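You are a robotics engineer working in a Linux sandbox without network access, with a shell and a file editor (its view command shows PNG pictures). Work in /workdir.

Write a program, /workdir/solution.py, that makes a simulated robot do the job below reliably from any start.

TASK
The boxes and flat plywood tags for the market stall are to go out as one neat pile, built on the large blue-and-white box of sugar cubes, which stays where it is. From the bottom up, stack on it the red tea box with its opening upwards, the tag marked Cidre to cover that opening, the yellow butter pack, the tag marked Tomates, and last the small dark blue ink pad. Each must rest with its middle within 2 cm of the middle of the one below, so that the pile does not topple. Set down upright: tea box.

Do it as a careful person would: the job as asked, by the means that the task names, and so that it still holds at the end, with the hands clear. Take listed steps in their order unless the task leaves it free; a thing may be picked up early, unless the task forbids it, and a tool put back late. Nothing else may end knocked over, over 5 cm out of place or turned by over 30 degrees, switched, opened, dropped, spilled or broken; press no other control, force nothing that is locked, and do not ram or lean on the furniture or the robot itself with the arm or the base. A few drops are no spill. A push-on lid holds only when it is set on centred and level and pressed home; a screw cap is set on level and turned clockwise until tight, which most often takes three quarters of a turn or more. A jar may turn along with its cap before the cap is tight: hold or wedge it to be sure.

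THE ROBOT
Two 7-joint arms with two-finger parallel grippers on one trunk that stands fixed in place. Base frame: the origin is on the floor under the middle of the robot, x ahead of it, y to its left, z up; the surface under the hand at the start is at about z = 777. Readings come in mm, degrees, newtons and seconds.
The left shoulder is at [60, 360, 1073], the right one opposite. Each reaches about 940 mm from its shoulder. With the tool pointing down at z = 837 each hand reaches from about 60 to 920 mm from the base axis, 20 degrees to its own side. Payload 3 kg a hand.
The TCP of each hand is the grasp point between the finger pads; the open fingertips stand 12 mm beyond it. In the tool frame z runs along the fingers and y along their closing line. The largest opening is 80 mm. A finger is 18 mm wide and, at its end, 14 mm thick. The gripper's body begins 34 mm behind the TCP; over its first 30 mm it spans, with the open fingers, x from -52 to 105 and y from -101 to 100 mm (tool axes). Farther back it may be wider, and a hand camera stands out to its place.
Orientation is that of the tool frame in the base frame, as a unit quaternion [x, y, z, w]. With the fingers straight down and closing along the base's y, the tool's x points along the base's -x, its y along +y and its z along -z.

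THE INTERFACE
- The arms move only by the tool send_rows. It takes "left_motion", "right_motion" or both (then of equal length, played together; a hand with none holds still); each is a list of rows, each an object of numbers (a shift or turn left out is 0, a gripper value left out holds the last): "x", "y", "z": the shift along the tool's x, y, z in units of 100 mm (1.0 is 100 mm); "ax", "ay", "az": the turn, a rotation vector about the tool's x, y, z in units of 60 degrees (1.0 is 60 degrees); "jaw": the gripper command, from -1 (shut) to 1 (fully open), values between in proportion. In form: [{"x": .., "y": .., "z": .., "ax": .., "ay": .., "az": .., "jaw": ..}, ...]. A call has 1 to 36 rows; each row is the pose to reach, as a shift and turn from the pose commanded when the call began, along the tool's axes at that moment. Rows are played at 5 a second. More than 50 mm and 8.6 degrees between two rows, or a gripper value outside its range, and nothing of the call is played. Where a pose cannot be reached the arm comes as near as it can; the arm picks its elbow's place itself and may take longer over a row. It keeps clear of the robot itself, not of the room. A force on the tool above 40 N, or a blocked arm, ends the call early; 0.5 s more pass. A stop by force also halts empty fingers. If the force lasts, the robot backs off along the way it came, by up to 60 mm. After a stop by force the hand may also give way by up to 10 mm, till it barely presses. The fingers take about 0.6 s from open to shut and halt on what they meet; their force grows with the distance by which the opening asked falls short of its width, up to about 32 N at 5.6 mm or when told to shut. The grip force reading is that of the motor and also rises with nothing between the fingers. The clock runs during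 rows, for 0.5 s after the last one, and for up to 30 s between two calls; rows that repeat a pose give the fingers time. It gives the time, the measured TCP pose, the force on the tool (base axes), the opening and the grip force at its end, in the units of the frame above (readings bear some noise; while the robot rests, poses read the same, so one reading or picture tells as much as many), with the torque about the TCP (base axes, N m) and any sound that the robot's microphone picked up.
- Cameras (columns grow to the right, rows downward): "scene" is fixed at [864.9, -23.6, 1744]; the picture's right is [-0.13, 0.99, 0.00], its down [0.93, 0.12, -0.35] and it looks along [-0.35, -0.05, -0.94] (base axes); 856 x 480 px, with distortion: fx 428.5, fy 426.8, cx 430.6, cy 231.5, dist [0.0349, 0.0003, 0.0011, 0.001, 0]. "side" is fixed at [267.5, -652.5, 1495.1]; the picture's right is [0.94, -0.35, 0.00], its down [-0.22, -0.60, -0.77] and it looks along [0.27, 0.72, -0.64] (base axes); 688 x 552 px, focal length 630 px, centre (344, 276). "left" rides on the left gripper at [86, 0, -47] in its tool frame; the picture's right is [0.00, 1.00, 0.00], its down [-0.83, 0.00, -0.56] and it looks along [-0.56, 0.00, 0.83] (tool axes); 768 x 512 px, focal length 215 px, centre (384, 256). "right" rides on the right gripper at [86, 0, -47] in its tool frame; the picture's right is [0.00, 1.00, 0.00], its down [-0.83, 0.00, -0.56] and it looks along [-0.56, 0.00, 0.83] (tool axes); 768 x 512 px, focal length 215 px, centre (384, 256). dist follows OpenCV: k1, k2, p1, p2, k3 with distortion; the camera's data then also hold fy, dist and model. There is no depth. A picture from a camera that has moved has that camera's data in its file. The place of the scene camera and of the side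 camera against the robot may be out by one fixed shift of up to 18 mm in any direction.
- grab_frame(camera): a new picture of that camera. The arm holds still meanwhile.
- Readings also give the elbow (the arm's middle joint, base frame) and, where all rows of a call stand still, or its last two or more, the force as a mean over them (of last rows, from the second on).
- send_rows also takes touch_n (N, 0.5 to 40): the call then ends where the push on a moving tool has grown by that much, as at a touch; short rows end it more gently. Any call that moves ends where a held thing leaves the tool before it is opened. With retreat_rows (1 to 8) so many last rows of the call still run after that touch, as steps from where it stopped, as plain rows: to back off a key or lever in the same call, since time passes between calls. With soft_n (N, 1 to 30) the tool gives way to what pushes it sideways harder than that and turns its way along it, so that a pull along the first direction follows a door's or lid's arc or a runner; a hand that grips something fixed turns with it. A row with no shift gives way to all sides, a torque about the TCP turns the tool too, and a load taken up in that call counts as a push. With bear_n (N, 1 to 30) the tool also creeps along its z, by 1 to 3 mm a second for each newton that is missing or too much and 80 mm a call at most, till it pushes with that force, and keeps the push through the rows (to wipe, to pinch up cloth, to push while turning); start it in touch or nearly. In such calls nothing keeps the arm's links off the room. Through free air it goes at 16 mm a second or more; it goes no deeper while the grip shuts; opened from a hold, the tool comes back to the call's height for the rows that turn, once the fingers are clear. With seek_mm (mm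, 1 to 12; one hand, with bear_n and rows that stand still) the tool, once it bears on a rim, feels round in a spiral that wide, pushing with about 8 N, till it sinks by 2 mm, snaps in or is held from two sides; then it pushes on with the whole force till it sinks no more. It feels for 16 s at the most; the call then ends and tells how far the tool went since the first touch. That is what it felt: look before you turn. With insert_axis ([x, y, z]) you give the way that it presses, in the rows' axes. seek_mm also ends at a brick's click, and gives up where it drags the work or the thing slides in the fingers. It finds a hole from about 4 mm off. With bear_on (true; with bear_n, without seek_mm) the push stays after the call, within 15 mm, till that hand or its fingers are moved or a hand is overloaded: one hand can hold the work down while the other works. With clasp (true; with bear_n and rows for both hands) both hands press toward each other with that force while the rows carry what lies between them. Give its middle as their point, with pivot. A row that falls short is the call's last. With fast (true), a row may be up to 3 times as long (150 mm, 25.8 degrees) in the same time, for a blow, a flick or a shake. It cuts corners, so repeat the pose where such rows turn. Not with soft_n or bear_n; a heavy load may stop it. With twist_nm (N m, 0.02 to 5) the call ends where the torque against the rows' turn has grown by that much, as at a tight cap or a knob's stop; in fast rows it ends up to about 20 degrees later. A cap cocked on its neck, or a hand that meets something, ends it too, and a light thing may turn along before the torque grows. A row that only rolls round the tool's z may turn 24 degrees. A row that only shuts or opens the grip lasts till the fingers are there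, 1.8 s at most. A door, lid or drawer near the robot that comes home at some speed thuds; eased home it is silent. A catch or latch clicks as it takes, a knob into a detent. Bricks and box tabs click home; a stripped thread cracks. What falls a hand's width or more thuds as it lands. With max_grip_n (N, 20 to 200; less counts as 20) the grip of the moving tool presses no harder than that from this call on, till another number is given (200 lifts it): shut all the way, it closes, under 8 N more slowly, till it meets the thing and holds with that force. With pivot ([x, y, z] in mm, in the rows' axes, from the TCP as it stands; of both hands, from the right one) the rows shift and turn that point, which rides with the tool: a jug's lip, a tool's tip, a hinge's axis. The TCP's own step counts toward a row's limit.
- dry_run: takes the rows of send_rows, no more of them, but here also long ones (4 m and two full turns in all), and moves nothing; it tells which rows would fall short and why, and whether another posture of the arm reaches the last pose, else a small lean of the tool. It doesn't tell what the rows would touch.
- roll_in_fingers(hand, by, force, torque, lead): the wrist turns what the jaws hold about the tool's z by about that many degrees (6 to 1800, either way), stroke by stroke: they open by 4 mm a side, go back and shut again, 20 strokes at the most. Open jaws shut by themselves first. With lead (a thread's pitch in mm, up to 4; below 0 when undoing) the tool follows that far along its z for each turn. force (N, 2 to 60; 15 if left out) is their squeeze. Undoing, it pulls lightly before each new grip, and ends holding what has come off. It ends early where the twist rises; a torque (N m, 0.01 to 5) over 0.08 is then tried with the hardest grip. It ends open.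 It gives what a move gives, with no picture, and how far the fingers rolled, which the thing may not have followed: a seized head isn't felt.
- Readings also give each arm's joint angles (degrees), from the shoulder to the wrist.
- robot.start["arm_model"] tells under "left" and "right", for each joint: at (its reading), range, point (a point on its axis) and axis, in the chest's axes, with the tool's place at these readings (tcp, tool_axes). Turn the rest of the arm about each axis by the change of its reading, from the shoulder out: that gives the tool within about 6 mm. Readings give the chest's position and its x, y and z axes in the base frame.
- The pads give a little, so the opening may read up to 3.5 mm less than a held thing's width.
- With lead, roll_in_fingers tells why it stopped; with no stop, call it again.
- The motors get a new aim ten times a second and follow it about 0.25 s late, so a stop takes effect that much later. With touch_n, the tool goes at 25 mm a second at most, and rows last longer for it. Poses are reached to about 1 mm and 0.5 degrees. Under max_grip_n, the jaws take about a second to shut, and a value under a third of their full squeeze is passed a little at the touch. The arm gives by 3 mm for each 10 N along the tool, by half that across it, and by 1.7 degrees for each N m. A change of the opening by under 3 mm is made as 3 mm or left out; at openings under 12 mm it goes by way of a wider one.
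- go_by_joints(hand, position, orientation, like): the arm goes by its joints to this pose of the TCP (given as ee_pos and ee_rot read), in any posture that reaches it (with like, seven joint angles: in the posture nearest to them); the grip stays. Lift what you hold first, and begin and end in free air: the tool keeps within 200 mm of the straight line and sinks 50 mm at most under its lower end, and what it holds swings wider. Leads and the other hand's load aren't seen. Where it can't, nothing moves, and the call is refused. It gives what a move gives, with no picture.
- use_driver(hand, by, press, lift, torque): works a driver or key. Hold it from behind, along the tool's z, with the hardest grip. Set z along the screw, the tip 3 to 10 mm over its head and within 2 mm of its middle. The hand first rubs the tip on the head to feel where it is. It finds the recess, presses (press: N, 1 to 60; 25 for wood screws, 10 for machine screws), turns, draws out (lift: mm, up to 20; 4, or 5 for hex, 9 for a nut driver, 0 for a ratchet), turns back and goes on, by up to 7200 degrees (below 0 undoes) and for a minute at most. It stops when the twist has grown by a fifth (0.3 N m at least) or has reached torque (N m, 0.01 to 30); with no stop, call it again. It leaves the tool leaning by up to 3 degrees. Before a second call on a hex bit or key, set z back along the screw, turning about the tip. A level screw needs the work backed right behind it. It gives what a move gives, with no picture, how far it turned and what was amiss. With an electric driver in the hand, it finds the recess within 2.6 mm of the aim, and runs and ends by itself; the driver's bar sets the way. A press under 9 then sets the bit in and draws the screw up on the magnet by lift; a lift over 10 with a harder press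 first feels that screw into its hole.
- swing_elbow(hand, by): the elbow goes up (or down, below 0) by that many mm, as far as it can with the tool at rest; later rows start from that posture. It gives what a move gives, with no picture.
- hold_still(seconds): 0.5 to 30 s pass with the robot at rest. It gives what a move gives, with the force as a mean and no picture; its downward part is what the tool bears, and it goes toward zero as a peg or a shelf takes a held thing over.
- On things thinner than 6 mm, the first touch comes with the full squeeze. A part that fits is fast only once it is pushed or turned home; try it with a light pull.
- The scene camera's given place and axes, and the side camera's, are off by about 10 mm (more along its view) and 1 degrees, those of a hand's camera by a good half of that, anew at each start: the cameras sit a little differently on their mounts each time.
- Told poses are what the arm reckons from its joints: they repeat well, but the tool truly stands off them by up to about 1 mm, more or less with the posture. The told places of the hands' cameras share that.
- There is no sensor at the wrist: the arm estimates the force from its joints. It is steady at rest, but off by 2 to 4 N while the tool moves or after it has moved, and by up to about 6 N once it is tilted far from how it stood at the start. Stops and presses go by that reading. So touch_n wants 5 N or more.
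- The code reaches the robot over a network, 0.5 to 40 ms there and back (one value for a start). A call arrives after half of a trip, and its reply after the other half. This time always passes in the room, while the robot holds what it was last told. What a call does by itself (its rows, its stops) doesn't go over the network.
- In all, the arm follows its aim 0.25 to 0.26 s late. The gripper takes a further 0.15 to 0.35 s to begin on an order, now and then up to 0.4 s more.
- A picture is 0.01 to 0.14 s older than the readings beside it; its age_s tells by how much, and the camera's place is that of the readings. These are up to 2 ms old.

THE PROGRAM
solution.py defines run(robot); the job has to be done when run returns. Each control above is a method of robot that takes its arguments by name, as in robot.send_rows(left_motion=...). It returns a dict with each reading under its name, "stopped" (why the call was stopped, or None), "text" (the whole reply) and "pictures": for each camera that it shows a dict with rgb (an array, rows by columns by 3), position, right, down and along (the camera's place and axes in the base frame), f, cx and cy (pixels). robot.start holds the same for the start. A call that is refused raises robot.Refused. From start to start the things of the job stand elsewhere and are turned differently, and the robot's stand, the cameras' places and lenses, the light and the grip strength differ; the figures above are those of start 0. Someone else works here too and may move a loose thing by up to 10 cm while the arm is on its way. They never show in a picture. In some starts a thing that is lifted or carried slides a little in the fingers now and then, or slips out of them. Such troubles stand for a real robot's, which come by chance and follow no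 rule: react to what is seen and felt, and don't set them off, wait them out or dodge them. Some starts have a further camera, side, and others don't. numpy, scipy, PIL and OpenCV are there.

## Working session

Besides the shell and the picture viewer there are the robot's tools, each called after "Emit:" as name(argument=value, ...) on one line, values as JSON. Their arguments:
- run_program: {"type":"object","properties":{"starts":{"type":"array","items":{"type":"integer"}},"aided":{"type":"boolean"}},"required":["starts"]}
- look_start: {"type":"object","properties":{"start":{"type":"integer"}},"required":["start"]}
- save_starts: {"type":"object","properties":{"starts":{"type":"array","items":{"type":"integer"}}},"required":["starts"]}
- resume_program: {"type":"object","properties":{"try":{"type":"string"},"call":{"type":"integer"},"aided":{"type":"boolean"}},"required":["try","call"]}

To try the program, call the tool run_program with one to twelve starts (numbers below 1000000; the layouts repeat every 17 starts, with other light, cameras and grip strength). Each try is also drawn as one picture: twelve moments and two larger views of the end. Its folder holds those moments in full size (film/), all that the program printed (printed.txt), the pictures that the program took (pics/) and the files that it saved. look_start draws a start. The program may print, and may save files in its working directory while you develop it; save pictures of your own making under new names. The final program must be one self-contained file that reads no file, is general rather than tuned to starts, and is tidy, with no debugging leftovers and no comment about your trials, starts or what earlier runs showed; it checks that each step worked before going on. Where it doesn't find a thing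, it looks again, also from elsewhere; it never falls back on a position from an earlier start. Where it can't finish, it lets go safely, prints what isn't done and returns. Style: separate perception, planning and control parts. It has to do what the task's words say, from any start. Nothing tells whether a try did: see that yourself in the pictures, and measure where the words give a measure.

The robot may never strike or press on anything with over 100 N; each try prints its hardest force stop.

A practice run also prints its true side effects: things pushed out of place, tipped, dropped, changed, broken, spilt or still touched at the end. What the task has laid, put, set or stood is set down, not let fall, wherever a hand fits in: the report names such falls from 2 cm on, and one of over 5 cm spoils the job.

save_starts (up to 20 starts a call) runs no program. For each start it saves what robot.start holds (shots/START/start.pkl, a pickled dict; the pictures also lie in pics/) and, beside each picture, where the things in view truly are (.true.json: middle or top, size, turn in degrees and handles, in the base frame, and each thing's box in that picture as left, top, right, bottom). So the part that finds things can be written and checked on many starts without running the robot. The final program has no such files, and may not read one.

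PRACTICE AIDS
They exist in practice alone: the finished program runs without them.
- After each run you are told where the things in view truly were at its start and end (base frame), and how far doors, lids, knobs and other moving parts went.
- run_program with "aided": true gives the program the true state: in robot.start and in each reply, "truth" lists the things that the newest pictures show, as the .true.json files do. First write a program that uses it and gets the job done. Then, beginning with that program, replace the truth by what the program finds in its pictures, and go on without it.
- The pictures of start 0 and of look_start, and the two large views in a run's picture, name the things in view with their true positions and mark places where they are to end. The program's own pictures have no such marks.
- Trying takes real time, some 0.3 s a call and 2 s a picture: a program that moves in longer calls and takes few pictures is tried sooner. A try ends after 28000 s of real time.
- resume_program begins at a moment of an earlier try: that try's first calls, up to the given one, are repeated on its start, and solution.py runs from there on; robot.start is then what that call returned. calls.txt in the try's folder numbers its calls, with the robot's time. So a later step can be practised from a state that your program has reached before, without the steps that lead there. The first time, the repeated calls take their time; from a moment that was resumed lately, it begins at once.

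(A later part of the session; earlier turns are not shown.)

Emit:
run_program(starts=[160,161,162,163,164,165,166,167,168,169,170,171])

```text
start 160: the program ran to its end; ended at 451 s after 336 calls; force stops 0; side effects: none; picture: runs/043_start160/film.png
truly, at the start (base frame, mm): tea box middle [875.0, 115.0, 808.0], turned -40.0 degrees; sugar box middle [714.0, -79.0, 796.0], turned -34.0 degrees; plywood crate tag middle [665.0, 168.0, 770.0], turned -40.0 degrees; butter pack middle [700.0, -253.0, 789.0], turned -40.0 degrees; plywood crate tag middle [552.0, 211.0, 770.0], turned -40.0 degrees; ink pad middle [576.0, -132.0, 776.0], turned -40.0 degrees; clothes peg jaw middle [733.0, 262.0, 774.0], turned to -0.0 degrees (shut 0.0, open 17.0); clothes peg middle [742.0, 266.0, 774.0], turned -60.0 degrees; clothes peg jaw middle [731.0, 323.0, 774.0], turned to -0.0 degrees (shut 0.0, open 17.0); clothes peg middle [767.0, 221.0, 774.0], turned 35.0 degrees; clothes peg middle [733.0, 332.0, 774.0], turned -10.0 degrees; clothes peg jaw middle [772.0, 213.0, 774.0], turned to -0.0 degrees (shut 0.0, open 17.0); brown door handle middle [654.0, -615.0, 1041.0], turned to -0.0 degrees (shut 0.0, open 35.0); clothes peg jaw middle [801.0, 316.0, 774.0], turned to -0.0 degrees (shut 0.0, open 17.0); clothes peg middle [806.0, 323.0, 774.0], turned -30.0 degrees; ashtray middle [780.0, -368.0, 813.0], turned -40.0 degrees
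truly, at the end (base frame, mm): tea box middle [716.0, -78.0, 862.0], turned -34.0 degrees; sugar box middle [714.0, -79.0, 796.0], turned -34.0 degrees; plywood crate tag middle [716.0, -77.0, 902.0], turned -34.0 degrees; butter pack middle [714.0, -75.0, 924.0], turned -34.0 degrees; plywood crate tag middle [715.0, -76.0, 945.0], turned -33.0 degrees; ink pad middle [714.0, -76.0, 953.0], turned -34.0 degrees; brown door handle middle [654.0, -615.0, 1041.0], turned to -0.0 degrees (shut 0.0, open 35.0)
truly, parts that move: clothes peg jaw turns from 0 (shut) to 17 (open) degrees: -0 at the start, -0 to -0 on the way, -0 at the end; clothes peg jaw turns from 0 (shut) to 17 (open) degrees: -0 at the start, -0 to -0 on the way, -0 at the end; clothes peg jaw turns from 0 (shut) to 17 (open) degrees: -0 at the start, -0 to -0 on the way, -0 at the end; brown door handle turns from 0 (shut) to 35 (open) degrees: -0 at the start, -0 to -0 on the way, -0 at the end; clothes peg jaw turns from 0 (shut) to 17 (open) degrees: -0 at the start, -0 to -0 on the way, -0 at the end; clothes peg jaw turns from 0 (shut) to 17 (open) degrees: -0 at the start, -0 to -0 on the way, -0 at the end; brown door turns from 0 (shut) to 92 (open) degrees: 0 at the start, 0 to 0 on the way, 0 at the end
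Setback with the ink pad: the ink pad does not show where it should be
Setback with the ink pad: stopped in row 5 (right hand): the held thing left the tool; the commanded pose is now the measured one
Setback with the ink pad: the hand met something on its way down
Setback with the ink pad: stopped in row 3 (right hand): the held thing left the tool; the commanded pose is now the measured one
Setback with the ink pad: stopped in row 3 (right hand): the held thing left the tool; the commanded pose is now the measured one
The pile stands.

start 161: the program ran to its end; ended at 280 s after 219 calls; force stops 0; side effects: none; picture: runs/043_start161/film.png
truly, at the start (base frame, mm): tea box middle [830.0, -184.0, 809.0], turned -45.0 degrees; sugar box middle [613.0, -199.0, 797.0], turned 41.0 degrees; plywood crate tag middle [592.0, 34.0, 771.0], turned -45.0 degrees; butter pack middle [504.0, -421.0, 790.0], turned -45.0 degrees; plywood crate tag middle [524.0, -86.0, 771.0], turned -45.0 degrees; ink pad middle [301.0, -99.0, 777.0], turned -45.0 degrees; sink light switch middle [696.0, -538.0, 1111.0], turned to -0.0 degrees (shut 0.0, open 50.0); brown door handle middle [550.0, -717.0, 1041.0], turned to -0.0 degrees (shut 0.0, open 35.0); clothes peg jaw middle [660.0, 107.0, 775.0], turned to -0.0 degrees (shut 0.0, open 17.0); clothes peg middle [668.0, 110.0, 775.0], turned -65.0 degrees; ashtray middle [696.0, -482.0, 814.0], turned -45.0 degrees; clothes peg middle [690.0, 63.0, 775.0], turned 30.0 degrees; clothes peg jaw middle [662.0, 168.0, 775.0], turned to -0.0 degrees (shut 0.0, open 17.0); clothes peg jaw middle [694.0, 55.0, 775.0], turned to -0.0 degrees (shut 0.0, open 17.0); clothes peg middle [665.0, 176.0, 775.0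], turned -15.0 degrees; clothes peg jaw middle [732.0, 155.0, 775.0], turned to -0.0 degrees (shut 0.0, open 17.0)
truly, at the end (base frame, mm): tea box middle [613.0, -198.0, 863.0], turned 41.0 degrees; sugar box middle [613.0, -199.0, 797.0], turned 41.0 degrees; plywood crate tag middle [613.0, -199.0, 903.0], turned 42.0 degrees; butter pack middle [611.0, -200.0, 925.0], turned 43.0 degrees; plywood crate tag middle [612.0, -201.0, 946.0], turned 43.0 degrees; ink pad middle [612.0, -202.0, 954.0], turned -137.0 degrees; sink light switch middle [696.0, -538.0, 1111.0], turned to -0.0 degrees (shut 0.0, open 50.0); brown door handle middle [550.0, -717.0, 1041.0], turned to -0.0 degrees (shut 0.0, open 35.0)
truly, parts that move: sink light switch turns from 0 (shut) to 50 (open) degrees: -0 at the start, -0 to -0 on the way, -0 at the end; brown door handle turns from 0 (shut) to 35 (open) degrees: -0 at the start, -0 to -0 on the way, -0 at the end; clothes peg jaw turns from 0 (shut) to 17 (open) degrees: -0 at the start, -0 to -0 on the way, -0 at the end; clothes peg jaw turns from 0 (shut) to 17 (open) degrees: -0 at the start, -0 to -0 on the way, -0 at the end; clothes peg jaw turns from 0 (shut) to 17 (open) degrees: -0 at the start, -0 to -0 on the way, -0 at the end; clothes peg jaw turns from 0 (shut) to 17 (open) degrees: -0 at the start, -0 to -0 on the way, -0 at the end
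The pile stands.

start 162: the program ran to its end; ended at 342 s after 272 calls; force stops 0; side effects: none; picture: runs/043_start162/film.png
truly, at the start (base frame, mm): tea box middle [698.0, 653.0, 825.0], turned -4.0 degrees; sugar box middle [658.0, 318.0, 813.0], turned 44.0 degrees; plywood crate tag middle [409.0, 331.0, 788.0], turned -4.0 degrees; butter pack middle [635.0, 152.0, 806.0], turned -4.0 degrees; plywood crate tag middle [455.0, 468.0, 788.0], turned -4.0 degrees; ink pad middle [446.0, 214.0, 793.0], turned -4.0 degrees; clothes peg jaw middle [480.0, 576.0, 791.0], turned to -0.0 degrees (shut 0.0, open 17.0); clothes peg jaw middle [442.0, 623.0, 791.0], turned to -0.0 degrees (shut 0.0, open 17.0); clothes peg middle [439.0, 631.0, 791.0], turned 26.0 degrees; clothes peg middle [485.0, 584.0, 791.0], turned -24.0 degrees; clothes peg middle [532.0, 561.0, 791.0], turned 71.0 degrees; clothes peg jaw middle [540.0, 558.0, 791.0], turned to -0.0 degrees (shut 0.0, open 17.0); clothes peg jaw middle [503.0, 659.0, 791.0], turned to -0.0 degrees (shut 0.0, open 17.0); clothes peg middle [503.0, 668.0, 791.0], turned 6.0 degrees
truly, at the end (base frame, mm): tea box middle [659.0, 320.0, 879.0], turned 44.0 degrees; sugar box middle [658.0, 318.0, 813.0], turned 44.0 degrees; plywood crate tag middle [658.0, 320.0, 919.0], turned 44.0 degrees; butter pack middle [657.0, 320.0, 941.0], turned 44.0 degrees; plywood crate tag middle [657.0, 319.0, 962.0], turned 43.0 degrees; ink pad middle [658.0, 319.0, 971.0], turned 43.0 degrees; clothes peg middle [439.0, 631.0, 791.0], turned 26.0 degrees; clothes peg jaw middle [442.0, 623.0, 791.0], turned to -0.0 degrees (shut 0.0, open 17.0); clothes peg jaw middle [480.0, 576.0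, 791.0], turned to -0.0 degrees (shut 0.0, open 17.0); clothes peg middle [485.0, 584.0, 791.0], turned -24.0 degrees; clothes peg middle [503.0, 668.0, 791.0], turned 6.0 degrees; clothes peg jaw middle [503.0, 659.0, 791.0], turned to -0.0 degrees (shut 0.0, open 17.0)
truly, parts that move: clothes peg jaw turns from 0 (shut) to 17 (open) degrees: -0 at the start, -0 to -0 on the way, -0 at the end; clothes peg jaw turns from 0 (shut) to 17 (open) degrees: -0 at the start, -0 to -0 on the way, -0 at the end; clothes peg jaw turns from 0 (shut) to 17 (open) degrees: -0 at the start, -0 to -0 on the way, -0 at the end; clothes peg jaw turns from 0 (shut) to 17 (open) degrees: -0 at the start, -0 to -0 on the way, -0 at the end; sink light switch turns from 0 (shut) to 50 (open) degrees: -0 at the start, -0 to -0 on the way, -0 at the end; clothes peg jaw turns from 0 (shut) to 17 (open) degrees: -0 at the start, -0 to -0 on the way, -0 at the end
Setback with the butter pack: stopped in row 4 (left hand): the held thing left the tool; the commanded pose is now the measured one
Setback with the ink pad: stopped in row 3 (left hand): the held thing left the tool; the commanded pose is now the measured one
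The pile stands.

start 163: the program ran to its end; ended at 289 s after 250 calls; force stops 0; side effects: none; picture: runs/043_start163/film.png
truly, at the start (base frame, mm): tea box middle [737.0, 637.0, 825.0], turned -3.0 degrees; sugar box middle [488.0, 439.0, 813.0], turned 132.0 degrees; plywood crate tag middle [341.0, 196.0, 787.0], turned -3.0 degrees; butter pack middle [690.0, 284.0, 806.0], turned -3.0 degrees; plywood crate tag middle [534.0, 643.0, 787.0], turned -3.0 degrees; ink pad middle [595.0, 210.0, 793.0], turned -3.0 degrees; clothes peg middle [385.0, 799.0, 791.0], turned 27.0 degrees; clothes peg jaw middle [388.0, 790.0, 791.0], turned to -0.0 degrees (shut 0.0, open 17.0); clothes peg jaw middle [427.0, 743.0, 791.0], turned to -0.0 degrees (shut 0.0, open 17.0); clothes peg middle [431.0, 751.0, 791.0], turned -23.0 degrees; clothes peg jaw middle [449.0, 826.0, 791.0], turned to -0.0 degrees (shut 0.0, open 17.0); clothes peg middle [449.0, 835.0, 791.0], turned 7.0 degrees; clothes peg middle [479.0, 729.0, 791.0], turned 72.0 degrees; clothes peg jaw middle [487.0, 725.0, 791.0], turned to -0.0 degrees (shut 0.0, open 17.0)
truly, at the end (base frame, mm): tea box middle [488.0, 438.0, 879.0], turned -48.0 degrees; sugar box middle [488.0, 439.0, 813.0], turned 132.0 degrees; plywood crate tag middle [488.0, 439.0, 919.0], turned -48.0 degrees; butter pack middle [487.0, 441.0, 941.0], turned -49.0 degrees; plywood crate tag middle [488.0, 440.0, 962.0], turned -49.0 degrees; ink pad middle [489.0, 440.0, 970.0], turned -49.0 degrees; clothes peg jaw middle [388.0, 790.0, 791.0], turned to -0.0 degrees (shut 0.0, open 17.0); clothes peg middle [385.0, 799.0, 791.0], turned 27.0 degrees; clothes peg jaw middle [427.0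, 743.0, 791.0], turned to -0.0 degrees (shut 0.0, open 17.0); clothes peg middle [431.0, 751.0, 791.0], turned -23.0 degrees; clothes peg middle [479.0, 729.0, 791.0], turned 72.0 degrees; clothes peg jaw middle [487.0, 725.0, 791.0], turned to -0.0 degrees (shut 0.0, open 17.0); clothes peg jaw middle [449.0, 826.0, 791.0], turned to -0.0 degrees (shut 0.0, open 17.0); clothes peg middle [449.0, 835.0, 791.0], turned 7.0 degrees
truly, parts that move: clothes peg jaw turns from 0 (shut) to 17 (open) degrees: -0 at the start, -0 to -0 on the way, -0 at the end; clothes peg jaw turns from 0 (shut) to 17 (open) degrees: -0 at the start, -0 to -0 on the way, -0 at the end; clothes peg jaw turns from 0 (shut) to 17 (open) degrees: -0 at the start, -0 to -0 on the way, -0 at the end; clothes peg jaw turns from 0 (shut) to 17 (open) degrees: -0 at the start, -0 to -0 on the way, -0 at the end; sink light switch turns from 0 (shut) to 50 (open) degrees: -0 at the start, -0 to -0 on the way, -0 at the end; brown door handle turns from 0 (shut) to 35 (open) degrees: -0 at the start, -0 to -0 on the way, -0 at the end
Setback with the tag Tomates: stopped in row 6 (left hand): the held thing left the tool; the commanded pose is now the measured one
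The pile stands.

start 164: the program ran to its end; ended at 299 s after 234 calls; force stops 0; side effects: none; picture: runs/043_start164/film.png
truly, at the start (base frame, mm): tea box middle [727.0, 734.0, 808.0], turned -5.0 degrees; sugar box middle [645.0, 289.0, 796.0], turned 3.0 degrees; plywood crate tag middle [391.0, 216.0, 771.0], turned -5.0 degrees; butter pack middle [543.0, 143.0, 789.0], turned -5.0 degrees; plywood crate tag middle [375.0, 356.0, 771.0], turned -5.0 degrees; ink pad middle [427.0, 132.0, 776.0], turned -5.0 degrees; clothes peg middle [413.0, 657.0, 774.0], turned 25.0 degrees; clothes peg jaw middle [416.0, 648.0, 774.0], turned to -0.0 degrees (shut 0.0, open 17.0); clothes peg middle [478.0, 692.0, 774.0], turned 5.0 degrees; clothes peg jaw middle [478.0, 683.0, 774.0], turned to -0.0 degrees (shut 0.0, open 17.0); clothes peg middle [458.0, 608.0, 774.0], turned -25.0 degrees; clothes peg jaw middle [453.0, 600.0, 774.0], turned to -0.0 degrees (shut 0.0, open 17.0)
truly, at the end (base frame, mm): tea box middle [646.0, 289.0, 862.0], turned 3.0 degrees; sugar box middle [645.0, 289.0, 796.0], turned 3.0 degrees; plywood crate tag middle [646.0, 289.0, 903.0], turned 4.0 degrees; butter pack middle [644.0, 288.0, 924.0], turned 3.0 degrees; plywood crate tag middle [647.0, 287.0, 945.0], turned 4.0 degrees; ink pad middle [647.0, 286.0, 954.0], turned 4.0 degrees; clothes peg jaw middle [453.0, 600.0, 774.0], turned to -0.0 degrees (shut 0.0, open 17.0); clothes peg middle [458.0, 608.0, 774.0], turned -25.0 degrees; clothes peg jaw middle [416.0, 648.0, 774.0], turned to -0.0 degrees (shut 0.0, open 17.0); clothes peg middle [413.0, 657.0, 774.0], turned 25.0 degrees; clothes peg middle [505.0, 584.0, 774.0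], turned 70.0 degrees; clothes peg jaw middle [513.0, 580.0, 774.0], turned to -0.0 degrees (shut 0.0, open 17.0); clothes peg jaw middle [478.0, 683.0, 774.0], turned to -0.0 degrees (shut 0.0, open 17.0); clothes peg middle [478.0, 692.0, 774.0], turned 5.0 degrees
truly, parts that move: clothes peg jaw turns from 0 (shut) to 17 (open) degrees: -0 at the start, -0 to -0 on the way, -0 at the end; clothes peg jaw turns from 0 (shut) to 17 (open) degrees: -0 at the start, -0 to -0 on the way, -0 at the end; clothes peg jaw turns from 0 (shut) to 17 (open) degrees: -0 at the start, -0 to -0 on the way, -0 at the end; sink light switch turns from 0 (shut) to 50 (open) degrees: -0 at the start, -0 to -0 on the way, -0 at the end; brown door handle turns from 0 (shut) to 35 (open) degrees: -0 at the start, -0 to -0 on the way, -0 at the end; clothes peg jaw turns from 0 (shut) to 17 (open) degrees: -0 at the start, -0 to -0 on the way, -0 at the end; clothes peg jaw turns from 0 (shut) to 17 (open) degrees: -0 at the start, -0 to -0 on the way, -0 at the end
The pile stands.

start 165: the program ran to its end; ended at 393 s after 250 calls; force stops 0; side effects: none; picture: runs/043_start165/film.png
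truly, at the start (base frame, mm): tea box middle [574.0, 822.0, 827.0], turned 6.0 degrees; sugar box middle [537.0, 370.0, 815.0], turned -7.0 degrees; plywood crate tag middle [271.0, 221.0, 789.0], turned 6.0 degrees; butter pack middle [574.0, 233.0, 808.0], turned 6.0 degrees; plywood crate tag middle [334.0, 493.0, 789.0], turned 6.0 degrees; ink pad middle [246.0, 299.0, 795.0], turned 6.0 degrees; clothes peg middle [258.0, 687.0, 793.0], turned 36.0 degrees; clothes peg jaw middle [262.0, 679.0, 793.0], turned to -0.0 degrees (shut 0.0, open 17.0); clothes peg middle [315.0, 734.0, 793.0], turned 15.0 degrees; clothes peg jaw middle [317.0, 725.0, 793.0], turned to -0.0 degrees (shut 0.0, open 17.0); brown door handle middle [872.0, 52.0, 1060.0], turned to -0.0 degrees (shut 0.0, open 35.0); clothes peg middle [311.0, 648.0, 793.0], turned -14.0 degrees; clothes peg jaw middle [308.0, 639.0, 793.0], turned to -0.0 degrees (shut 0.0, open 17.0); clothes peg middle [361.0, 633.0, 793.0], turned 80.0 degrees; clothes peg jaw middle [370.0, 631.0, 793.0], turned to -0.0 degrees (shut 0.0, open 17.0); sink light switch middle [827.0, 279.0, 1129.0], turned to -0.0 degrees (shut 0.0, open 50.0)
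truly, at the end (base frame, mm): tea box middle [539.0, 371.0, 881.0], turned -7.0 degrees; sugar box middle [537.0, 370.0, 815.0], turned -7.0 degrees; plywood crate tag middle [538.0, 372.0, 921.0], turned -7.0 degrees; butter pack middle [537.0, 371.0, 943.0], turned -7.0 degrees; plywood crate tag middle [538.0, 371.0, 964.0], turned -8.0 degrees; ink pad middle [539.0, 367.0, 972.0], turned -8.0 degrees; clothes peg middle [258.0, 687.0, 793.0], turned 36.0 degrees; clothes peg jaw middle [262.0, 679.0, 793.0], turned to -0.0 degrees (shut 0.0, open 17.0); clothes peg middle [311.0, 648.0, 793.0], turned -14.0 degrees; clothes peg middle [315.0, 734.0, 793.0], turned 15.0 degrees; clothes peg jaw middle [308.0, 639.0, 793.0], turned to -0.0 degrees (shut 0.0, open 17.0); clothes peg jaw middle [317.0, 725.0, 793.0], turned to -0.0 degrees (shut 0.0, open 17.0); clothes peg middle [361.0, 633.0, 793.0], turned 80.0 degrees; clothes peg jaw middle [370.0, 631.0, 793.0], turned to -0.0 degrees (shut 0.0, open 17.0)
truly, parts that move: clothes peg jaw turns from 0 (shut) to 17 (open) degrees: -0 at the start, -0 to -0 on the way, -0 at the end; clothes peg jaw turns from 0 (shut) to 17 (open) degrees: -0 at the start, -0 to -0 on the way, -0 at the end; brown door handle turns from 0 (shut) to 35 (open) degrees: -0 at the start, -0 to -0 on the way, -0 at the end; clothes peg jaw turns from 0 (shut) to 17 (open) degrees: -0 at the start, -0 to -0 on the way, -0 at the end; clothes peg jaw turns from 0 (shut) to 17 (open) degrees: -0 at the start, -0 to -0 on the way, -0 at the end; sink light switch turns from 0 (shut) to 50 (open) degrees: -0 at the start, -0 to -0 on the way, -0 at the end; clothes peg jaw turns from 0 (shut) to 17 (open) degrees: -0 at the start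, -0 to -0 on the way, -0 at the end
The pile stands.

start 166: the program ran to its end; ended at 329 s after 281 calls; force stops 0; side effects: none; picture: runs/043_start166/film.png
truly, at the start (base frame, mm): tea box middle [692.0, 658.0, 813.0], turned -1.0 degrees; sugar box middle [665.0, 521.0, 801.0], turned 173.0 degrees; plywood crate tag middle [370.0, 372.0, 775.0], turned -1.0 degrees; butter pack middle [655.0, 195.0, 794.0], turned -1.0 degrees; plywood crate tag middle [449.0, 451.0, 775.0], turned -1.0 degrees; ink pad middle [294.0, 158.0, 781.0], turned -1.0 degrees; clothes peg middle [394.0, 631.0, 779.0], turned 29.0 degrees; clothes peg jaw middle [397.0, 623.0, 779.0], turned to -0.0 degrees (shut 0.0, open 17.0); sink light switch middle [861.0, 107.0, 1115.0], turned to -0.0 degrees (shut 0.0, open 50.0); clothes peg middle [457.0, 670.0, 779.0], turned 9.0 degrees; clothes peg jaw middle [458.0, 661.0, 779.0], turned to -0.0 degrees (shut 0.0, open 17.0); clothes peg middle [443.0, 586.0, 779.0], turned -21.0 degrees; clothes peg jaw middle [439.0, 577.0, 779.0], turned to -0.0 degrees (shut 0.0, open 17.0); ashtray middle [822.0, 148.0, 818.0], turned -1.0 degrees; brown door handle middle [879.0, -123.0, 1045.0], turned to -0.0 degrees (shut 0.0, open 35.0)
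truly, at the end (base frame, mm): tea box middle [666.0, 520.0, 867.0], turned -8.0 degrees; sugar box middle [665.0, 521.0, 801.0], turned 173.0 degrees; plywood crate tag middle [667.0, 521.0, 907.0], turned -7.0 degrees; butter pack middle [665.0, 520.0, 928.0], turned -8.0 degrees; plywood crate tag middle [665.0, 522.0, 950.0], turned -7.0 degrees; ink pad middle [664.0, 522.0, 958.0], turned -7.0 degrees; clothes peg middle [394.0, 631.0, 779.0], turned 29.0 degrees; clothes peg jaw middle [397.0, 623.0, 779.0], turned to -0.0 degrees (shut 0.0, open 17.0); clothes peg middle [443.0, 586.0, 779.0], turned -21.0 degrees; clothes peg jaw middle [439.0, 577.0, 779.0], turned to -0.0 degrees (shut 0.0, open 17.0); clothes peg middle [457.0, 670.0, 779.0], turned 9.0 degrees; clothes peg jaw middle [458.0, 661.0, 779.0], turned to -0.0 degrees (shut 0.0, open 17.0); clothes peg middle [490.0, 566.0, 779.0], turned 74.0 degrees
truly, parts that move: clothes peg jaw turns from 0 (shut) to 17 (open) degrees: -0 at the start, -0 to -0 on the way, -0 at the end; sink light switch turns from 0 (shut) to 50 (open) degrees: -0 at the start, -0 to -0 on the way, -0 at the end; clothes peg jaw turns from 0 (shut) to 17 (open) degrees: -0 at the start, -0 to -0 on the way, -0 at the end; clothes peg jaw turns from 0 (shut) to 17 (open) degrees: -0 at the start, -0 to -0 on the way, -0 at the end; brown door handle turns from 0 (shut) to 35 (open) degrees: -0 at the start, -0 to -0 on the way, -0 at the end; clothes peg jaw turns from 0 (shut) to 17 (open) degrees: -0 at the start, -0 to -0 on the way, -0 at the end; clothes peg jaw turns from 0 (shut) to 17 (open) degrees: -0 at the start, -0 to -0 on the way, -0 at the end
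Setback with the tea box: the tea box does not show where it should be
Setback with the tag Tomates: there is nothing between the fingers
The pile stands.

start 167: the program ran to its end; ended at 232 s after 184 calls; force stops 0; side effects: none; picture: runs/043_start167/film.png
truly, at the start (base frame, mm): tea box middle [844.0, 120.0, 824.0], turned -38.0 degrees; sugar box middle [694.0, -169.0, 812.0], turned 150.0 degrees; plywood crate tag middle [463.0, -112.0, 787.0], turned -38.0 degrees; butter pack middle [705.0, -322.0, 805.0], turned -38.0 degrees; plywood crate tag middle [578.0, 20.0, 787.0], turned -38.0 degrees; ink pad middle [548.0, -276.0, 792.0], turned -38.0 degrees; brown door handle middle [689.0, -646.0, 1057.0], turned to -0.0 degrees (shut 0.0, open 35.0); sink light switch middle [813.0, -451.0, 1127.0], turned to -0.0 degrees (shut 0.0, open 50.0); ashtray middle [806.0, -395.0, 829.0], turned -38.0 degrees
truly, at the end (base frame, mm): tea box middle [694.0, -169.0, 878.0], turned -31.0 degrees; sugar box middle [694.0, -169.0, 812.0], turned 150.0 degrees; plywood crate tag middle [695.0, -170.0, 919.0], turned -29.0 degrees; butter pack middle [692.0, -169.0, 940.0], turned -29.0 degrees; plywood crate tag middle [693.0, -169.0, 962.0], turned -29.0 degrees; ink pad middle [691.0, -169.0, 970.0], turned -29.0 degrees; brown door handle middle [689.0, -646.0, 1057.0], turned to -0.0 degrees (shut 0.0, open 35.0); sink light switch middle [813.0, -451.0, 1127.0], turned to -0.0 degrees (shut 0.0, open 50.0)
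truly, parts that move: brown door handle turns from 0 (shut) to 35 (open) degrees: -0 at the start, -0 to -0 on the way, -0 at the end; sink light switch turns from 0 (shut) to 50 (open) degrees: -0 at the start, -0 to -0 on the way, -0 at the end; clothes peg jaw turns from 0 (shut) to 17 (open) degrees: -0 at the start, -0 to -0 on the way, -0 at the end; clothes peg jaw turns from 0 (shut) to 17 (open) degrees: -0 at the start, -0 to -0 on the way, -0 at the end; clothes peg jaw turns from 0 (shut) to 17 (open) degrees: -0 at the start, -0 to -0 on the way, -0 at the end; clothes peg jaw turns from 0 (shut) to 17 (open) degrees: -0 at the start, -0 to -0 on the way, -0 at the end; clothes peg jaw turns from 0 (shut) to 17 (open) degrees: -0 at the start, -0 to -0 on the way, -0 at the end
The pile stands.

start 168: the program ran to its end; ended at 309 s after 231 calls; force stops 0; side effects: none; picture: runs/043_start168/film.png
truly, at the start (base frame, mm): tea box middle [681.0, 688.0, 816.0], turned -3.0 degrees; sugar box middle [577.0, 537.0, 804.0], turned 94.0 degrees; plywood crate tag middle [418.0, 276.0, 778.0], turned -3.0 degrees; butter pack middle [514.0, 392.0, 797.0], turned -3.0 degrees; plywood crate tag middle [328.0, 531.0, 778.0], turned -3.0 degrees; ink pad middle [480.0, 106.0, 784.0], turned -3.0 degrees; clothes peg jaw middle [411.0, 763.0, 782.0], turned to -0.0 degrees (shut 0.0, open 17.0); clothes peg middle [463.0, 751.0, 782.0], turned 72.0 degrees; clothes peg jaw middle [471.0, 747.0, 782.0], turned to -0.0 degrees (shut 0.0, open 17.0); clothes peg middle [415.0, 771.0, 782.0], turned -23.0 degrees; clothes peg jaw middle [372.0, 810.0, 782.0], turned to -0.0 degrees (shut 0.0, open 17.0); clothes peg middle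 [368.0, 818.0, 782.0], turned 27.0 degrees; clothes peg jaw middle [432.0, 847.0, 782.0], turned to -0.0 degrees (shut 0.0, open 17.0)
truly, at the end (base frame, mm): tea box middle [577.0, 538.0, 870.0], turned 93.0 degrees; sugar box middle [577.0, 537.0, 804.0], turned 94.0 degrees; plywood crate tag middle [576.0, 540.0, 910.0], turned 94.0 degrees; butter pack middle [576.0, 537.0, 931.0], turned 93.0 degrees; plywood crate tag middle [575.0, 536.0, 953.0], turned 93.0 degrees; ink pad middle [575.0, 537.0, 961.0], turned 93.0 degrees; clothes peg jaw middle [372.0, 810.0, 782.0], turned to -0.0 degrees (shut 0.0, open 17.0); clothes peg jaw middle [411.0, 763.0, 782.0], turned to -0.0 degrees (shut 0.0, open 17.0); clothes peg middle [368.0, 818.0, 782.0], turned 27.0 degrees; clothes peg middle [415.0, 771.0, 782.0], turned -23.0 degrees; clothes peg middle [463.0, 751.0, 782.0], turned 72.0 degrees; clothes peg jaw middle [471.0, 747.0, 782.0], turned to -0.0 degrees (shut 0.0, open 17.0); clothes peg jaw middle [432.0, 847.0, 782.0], turned to -0.0 degrees (shut 0.0, open 17.0); clothes peg middle [432.0, 856.0, 782.0], turned 7.0 degrees
truly, parts that move: clothes peg jaw turns from 0 (shut) to 17 (open) degrees: -0 at the start, -0 to -0 on the way, -0 at the end; clothes peg jaw turns from 0 (shut) to 17 (open) degrees: -0 at the start, -0 to -0 on the way, -0 at the end; clothes peg jaw turns from 0 (shut) to 17 (open) degrees: -0 at the start, -0 to -0 on the way, -0 at the end; clothes peg jaw turns from 0 (shut) to 17 (open) degrees: -0 at the start, -0 to -0 on the way, -0 at the end; sink light switch turns from 0 (shut) to 50 (open) degrees: -0 at the start, -0 to -0 on the way, -0 at the end; brown door handle turns from 0 (shut) to 35 (open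) degrees: -0 at the start, -0 to -0 on the way, -0 at the end
The pile stands.

start 169: the program ran to its end; ended at 395 s after 280 calls; force stops 0; side effects: none; picture: runs/043_start169/film.png
truly, at the start (base frame, mm): tea box middle [926.0, 107.0, 808.0], turned -38.0 degrees; sugar box middle [818.0, -22.0, 796.0], turned -132.0 degrees; plywood crate tag middle [593.0, 98.0, 770.0], turned -38.0 degrees; butter pack middle [640.0, -329.0, 789.0], turned -38.0 degrees; plywood crate tag middle [453.0, 48.0, 770.0], turned -38.0 degrees; ink pad middle [510.0, -247.0, 776.0], turned -38.0 degrees; sink light switch middle [783.0, -469.0, 1110.0], turned to -0.0 degrees (shut 0.0, open 50.0); clothes peg jaw middle [817.0, 258.0, 774.0], turned to -0.0 degrees (shut 0.0, open 17.0); clothes peg middle [812.0, 266.0, 774.0], turned 37.0 degrees; clothes peg jaw middle [776.0, 306.0, 774.0], turned to -0.0 degrees (shut 0.0, open 17.0); clothes peg middle [785.0, 310.0, 774.0], turned -58.0 degrees; clothes peg jaw middle [771.0, 367.0, 774.0], turned to -0.0 degrees (shut 0.0, open 17.0); clothes peg middle [773.0, 376.0, 774.0], turned -8.0 degrees; clothes peg jaw middle [842.0, 362.0, 774.0], turned to -0.0 degrees (shut 0.0, open 17.0); clothes peg middle [847.0, 370.0, 774.0], turned -28.0 degrees; ashtray middle [776.0, -412.0, 813.0], turned -38.0 degrees
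truly, at the end (base frame, mm): tea box middle [822.0, -22.0, 862.0], turned 47.0 degrees; sugar box middle [818.0, -22.0, 796.0], turned -132.0 degrees; plywood crate tag middle [820.0, -21.0, 902.0], turned 48.0 degrees; butter pack middle [819.0, -23.0, 923.0], turned 48.0 degrees; plywood crate tag middle [817.0, -24.0, 945.0], turned -129.0 degrees; ink pad middle [817.0, -26.0, 953.0], turned 51.0 degrees; sink light switch middle [783.0, -469.0, 1110.0], turned to -0.0 degrees (shut 0.0, open 50.0); brown door handle middle [660.0, -664.0, 1040.0], turned to -0.0 degrees (shut 0.0, open 35.0)
truly, parts that move: sink light switch turns from 0 (shut) to 50 (open) degrees: -0 at the start, -0 to -0 on the way, -0 at the end; clothes peg jaw turns from 0 (shut) to 17 (open) degrees: -0 at the start, -0 to -0 on the way, -0 at the end; clothes peg jaw turns from 0 (shut) to 17 (open) degrees: -0 at the start, -0 to -0 on the way, -0 at the end; clothes peg jaw turns from 0 (shut) to 17 (open) degrees: -0 at the start, -0 to -0 on the way, -0 at the end; clothes peg jaw turns from 0 (shut) to 17 (open) degrees: -0 at the start, -0 to -0 on the way, -0 at the end; brown door handle turns from 0 (shut) to 35 (open) degrees: -0 at the start, -0 to -0 on the way, -0 at the end; clothes peg jaw turns from 0 (shut) to 17 (open) degrees: -0 at the start, -0 to -0 on the way, -0 at the end
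Setback with the tea box: stopped in row 6 (left hand): the held thing left the tool; the commanded pose is now the measured one
Setback with the tag Tomates: stopped in row 9 (right hand): the held thing left the tool; the commanded pose is now the measured one
The pile stands.

start 170: the program ran to its end; ended at 354 s after 282 calls; force stops 0; side effects: none; picture: runs/043_start170/film.png
truly, at the start (base frame, mm): tea box middle [855.0, 28.0, 816.0], turned -49.0 degrees; sugar box middle [702.0, -85.0, 804.0], turned -50.0 degrees; plywood crate tag middle [413.0, -27.0, 778.0], turned -49.0 degrees; butter pack middle [741.0, -286.0, 797.0], turned -49.0 degrees; plywood crate tag middle [629.0, 158.0, 778.0], turned -49.0 degrees; ink pad middle [399.0, -109.0, 784.0], turned -49.0 degrees; clothes peg jaw middle [737.0, 171.0, 782.0], turned to -0.0 degrees (shut 0.0, open 17.0); clothes peg middle [746.0, 173.0, 782.0], turned -69.0 degrees; clothes peg jaw middle [742.0, 232.0, 782.0], turned to -0.0 degrees (shut 0.0, open 17.0); clothes peg middle [746.0, 240.0, 782.0], turned -19.0 degrees; clothes peg middle [763.0, 125.0, 782.0], turned 26.0 degrees; clothes peg jaw middle [767.0, 117.0, 782.0], turned to -0.0 degrees (shut 0.0, open 17.0)
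truly, at the end (base frame, mm): tea box middle [704.0, -87.0, 870.0], turned -50.0 degrees; sugar box middle [702.0, -85.0, 804.0], turned -50.0 degrees; plywood crate tag middle [703.0, -86.0, 910.0], turned -51.0 degrees; butter pack middle [702.0, -85.0, 931.0], turned -51.0 degrees; plywood crate tag middle [703.0, -86.0, 953.0], turned -51.0 degrees; ink pad middle [702.0, -86.0, 961.0], turned -51.0 degrees; brown door handle middle [580.0, -697.0, 1048.0], turned to -0.0 degrees (shut 0.0, open 35.0)
truly, parts that move: clothes peg jaw turns from 0 (shut) to 17 (open) degrees: -0 at the start, -0 to -0 on the way, -0 at the end; clothes peg jaw turns from 0 (shut) to 17 (open) degrees: -0 at the start, -0 to -0 on the way, -0 at the end; clothes peg jaw turns from 0 (shut) to 17 (open) degrees: -0 at the start, -0 to -0 on the way, -0 at the end; clothes peg jaw turns from 0 (shut) to 17 (open) degrees: -0 at the start, -0 to -0 on the way, -0 at the end; clothes peg jaw turns from 0 (shut) to 17 (open) degrees: -0 at the start, -0 to -0 on the way, -0 at the end; brown door handle turns from 0 (shut) to 35 (open) degrees: -0 at the start, -0 to -0 on the way, -0 at the end
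Setback with the tag Cidre: stopped in row 11 (right hand): the held thing left the tool; the commanded pose is now the measured one
Setback with the tag Cidre: stopped in row 4 (right hand): the held thing left the tool; the commanded pose is now the measured one
The pile stands.

start 171: the program ran to its end; ended at 401 s after 331 calls; force stops 0; side effects: none; picture: runs/043_start171/film.png
truly, at the start (base frame, mm): tea box middle [769.0, 572.0, 810.0], turned -5.0 degrees; sugar box middle [334.0, 493.0, 798.0], turned -98.0 degrees; plywood crate tag middle [369.0, 183.0, 772.0], turned -5.0 degrees; butter pack middle [754.0, 365.0, 791.0], turned -5.0 degrees; plywood crate tag middle [574.0, 647.0, 772.0], turned -5.0 degrees; ink pad middle [390.0, 100.0, 778.0], turned -5.0 degrees; clothes peg middle [499.0, 694.0, 776.0], turned 70.0 degrees; clothes peg jaw middle [507.0, 690.0, 776.0], turned to -0.0 degrees (shut 0.0, open 17.0); clothes peg jaw middle [447.0, 709.0, 776.0], turned to -0.0 degrees (shut 0.0, open 17.0); clothes peg middle [452.0, 717.0, 776.0], turned -25.0 degrees; clothes peg jaw middle [410.0, 757.0, 776.0], turned to -0.0 degrees (shut 0.0, open 17.0); clothes peg middle [406.0, 766.0, 776.0], turned 25.0 degrees; clothes peg jaw middle [471.0, 792.0, 776.0], turned to -0.0 degrees (shut 0.0, open 17.0); clothes peg middle [471.0, 801.0, 776.0], turned 5.0 degrees; ashtray middle [842.0, 102.0, 815.0], turned -5.0 degrees; date stamp middle [770.0, 511.0, 807.0], turned -5.0 degrees
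truly, at the end (base frame, mm): tea box middle [333.0, 494.0, 864.0], turned -97.0 degrees; sugar box middle [334.0, 493.0, 798.0], turned -98.0 degrees; plywood crate tag middle [333.0, 494.0, 904.0], turned 83.0 degrees; butter pack middle [333.0, 494.0, 926.0], turned 83.0 degrees; plywood crate tag middle [334.0, 494.0, 947.0], turned 82.0 degrees; ink pad middle [334.0, 494.0, 956.0], turned 82.0 degrees; clothes peg middle [406.0, 766.0, 776.0], turned 25.0 degrees; clothes peg jaw middle [410.0, 757.0, 776.0], turned to -0.0 degrees (shut 0.0, open 17.0)
truly, parts that move: clothes peg jaw turns from 0 (shut) to 17 (open) degrees: -0 at the start, -0 to -0 on the way, -0 at the end; clothes peg jaw turns from 0 (shut) to 17 (open) degrees: -0 at the start, -0 to -0 on the way, -0 at the end; clothes peg jaw turns from 0 (shut) to 17 (open) degrees: -0 at the start, -0 to -0 on the way, -0 at the end; clothes peg jaw turns from 0 (shut) to 17 (open) degrees: -0 at the start, -0 to -0 on the way, -0 at the end; clothes peg jaw turns from 0 (shut) to 17 (open) degrees: -0 at the start, -0 to -0 on the way, -0 at the end
Setback with the tea box: stopped in row 3 (left hand): the held thing left the tool; the commanded pose is now the measured one
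Setback with the tea box: stopped in row 13 (left hand): the held thing left the tool; the commanded pose is now the measured one
Setback with the butter pack: the butter pack does not show where it should be
Setback with the butter pack: stopped in row 4 (left hand): the held thing left the tool; the commanded pose is now the measured one
The pile stands.
```

```bash
cd /workdir && ls && wc -l solution.py && cp solution.py /tmp/solution_final.py && cat tools/build.sh && cat tools/layers.py | head -60
```

```text
data
final.py
pics
runs
shots
solution.py
src
src_bak1
src_bak2
src_bak3
src_bak4
src_bak5
src_bak6
src_bak7
start0
tools
viz
2134 solution.py
#!/bin/bash
cd /workdir; cat src/00_head.py src/10_see.py <(echo) src/15_find.py src/20_plan.py src/30_arm.py src/40_job.py > final.py
if [ "$1" = drop ]; then cat final.py src/50_spy.py src/55_drop.py > solution.py; elif [ "$1" = dev ]; then cat final.py src/50_spy.py > solution.py; else cp final.py solution.py; fi
python3 -c "import solution" && wc -l solution.py; awk 'length>120{print "long line",FNR,length}' final.py
"""usage: layers.py out.png run:x,y,floor ...   -- the pile's top after each layer, from the hand pictures"""
import sys, json, glob, os, cv2, numpy as np
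rows=[]
for spec in sys.argv[2:]:
    run,rest=spec.split(':'); x,y,zs=map(float,rest.split(','))
    tops=zs+27+np.array([78,81,121,124,138])
    cells=[None]*5
    for j in sorted(glob.glob(f'runs/{run}/pics/*.json')):
        if 'left' not in j and 'right' not in j or not os.path.exists(j[:-4]+'png'): continue
        c=json.load(open(j)); p=np.array(c['position']); r,d,a=(np.array(c[k]) for k in('right','down','along'))
        tx=-0.83*d-0.56*a; tz=-0.56*d+0.83*a
        tcp=p-86*tx+47*tz
        if np.hypot(tcp[0]-x,tcp[1]-y)>75 or tcp[2]>tops[-1]+110: continue
        cells.append((j,c,tcp))
    near=[c for c in cells if c is not None]
    row=[]
    for j,c,tcp in near[-12:]:
        p=np.array(c['position']); r,d,a=(np.array(c[k]) for k in('right','down','along'))
        z=min(tcp[2]-25,tops[-1])
        q=np.array([x,y,z])-p; u=c['cx']+c['f']*q@r/(q@a); v=c['cy']+c['f']*q@d/(q@a)
        im=cv2.imread(j[:-4]+'png'); im=cv2.getRectSubPix(im,(230,230),(float(u),float(v)))
        im=cv2.resize(im,(125,125),interpolation=cv2.INTER_AREA)
        cv2.putText(im,run[-3:]+' '+os.path.basename(j)[:3],(2,10),0,0.35,(0,255,0),1)
        row.append(im)
    row+= [np.zeros((125,125,3),np.uint8)]*(12-len(row))
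    rows.append(np.hstack(row))
cv2.imwrite(sys.argv[1],np.vstack(rows))
```

```bash
cd /workdir && python3 tools/layers.py /tmp/lay.png 043_start160:714,-79,796 043_start161:613,-199,797 043_start162:658,318,813 043_start163:488,439,813 043_start164:645,289,796 043_start165:537,370,815 043_start166:665,521,801 043_start167:694,-169,812 043_start168:577,537,804 043_start169:818,-22,796 043_start170:702,-85,804 043_start171:334,493,798
```

```text
(no output)
```

View /tmp/lay.png

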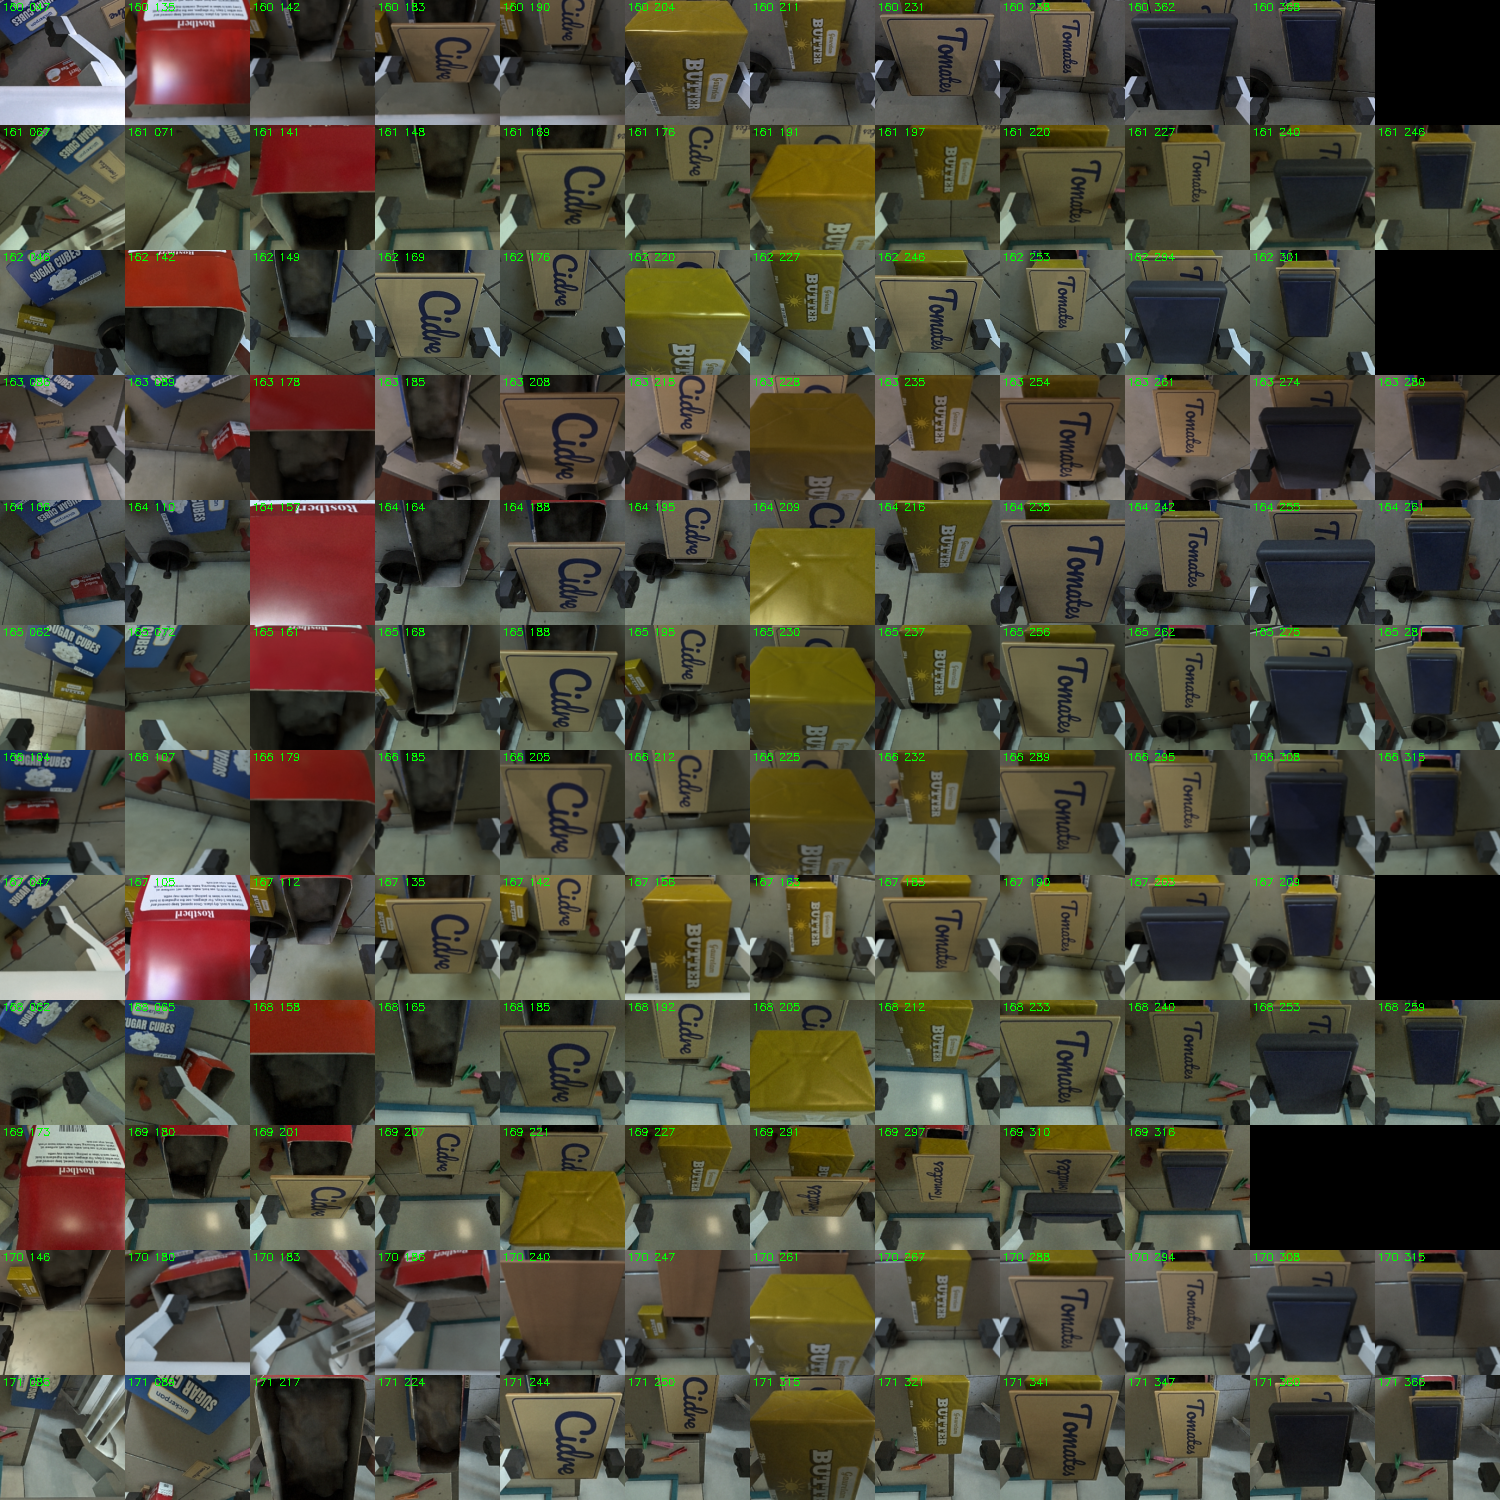

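```bash
cd /workdir && ls runs/043_start170 && cat runs/043_start170/printed.txt | head -60; cmp solution.py final.py && echo same
```

```text
calls.txt
film
film.png
pics
printed.txt
solution.py
Setback with the tag Cidre: stopped in row 11 (right hand): the held thing left the tool; the commanded pose is now the measured one
Setback with the tag Cidre: stopped in row 4 (right hand): the held thing left the tool; the commanded pose is now the measured one
The pile stands.
same
```

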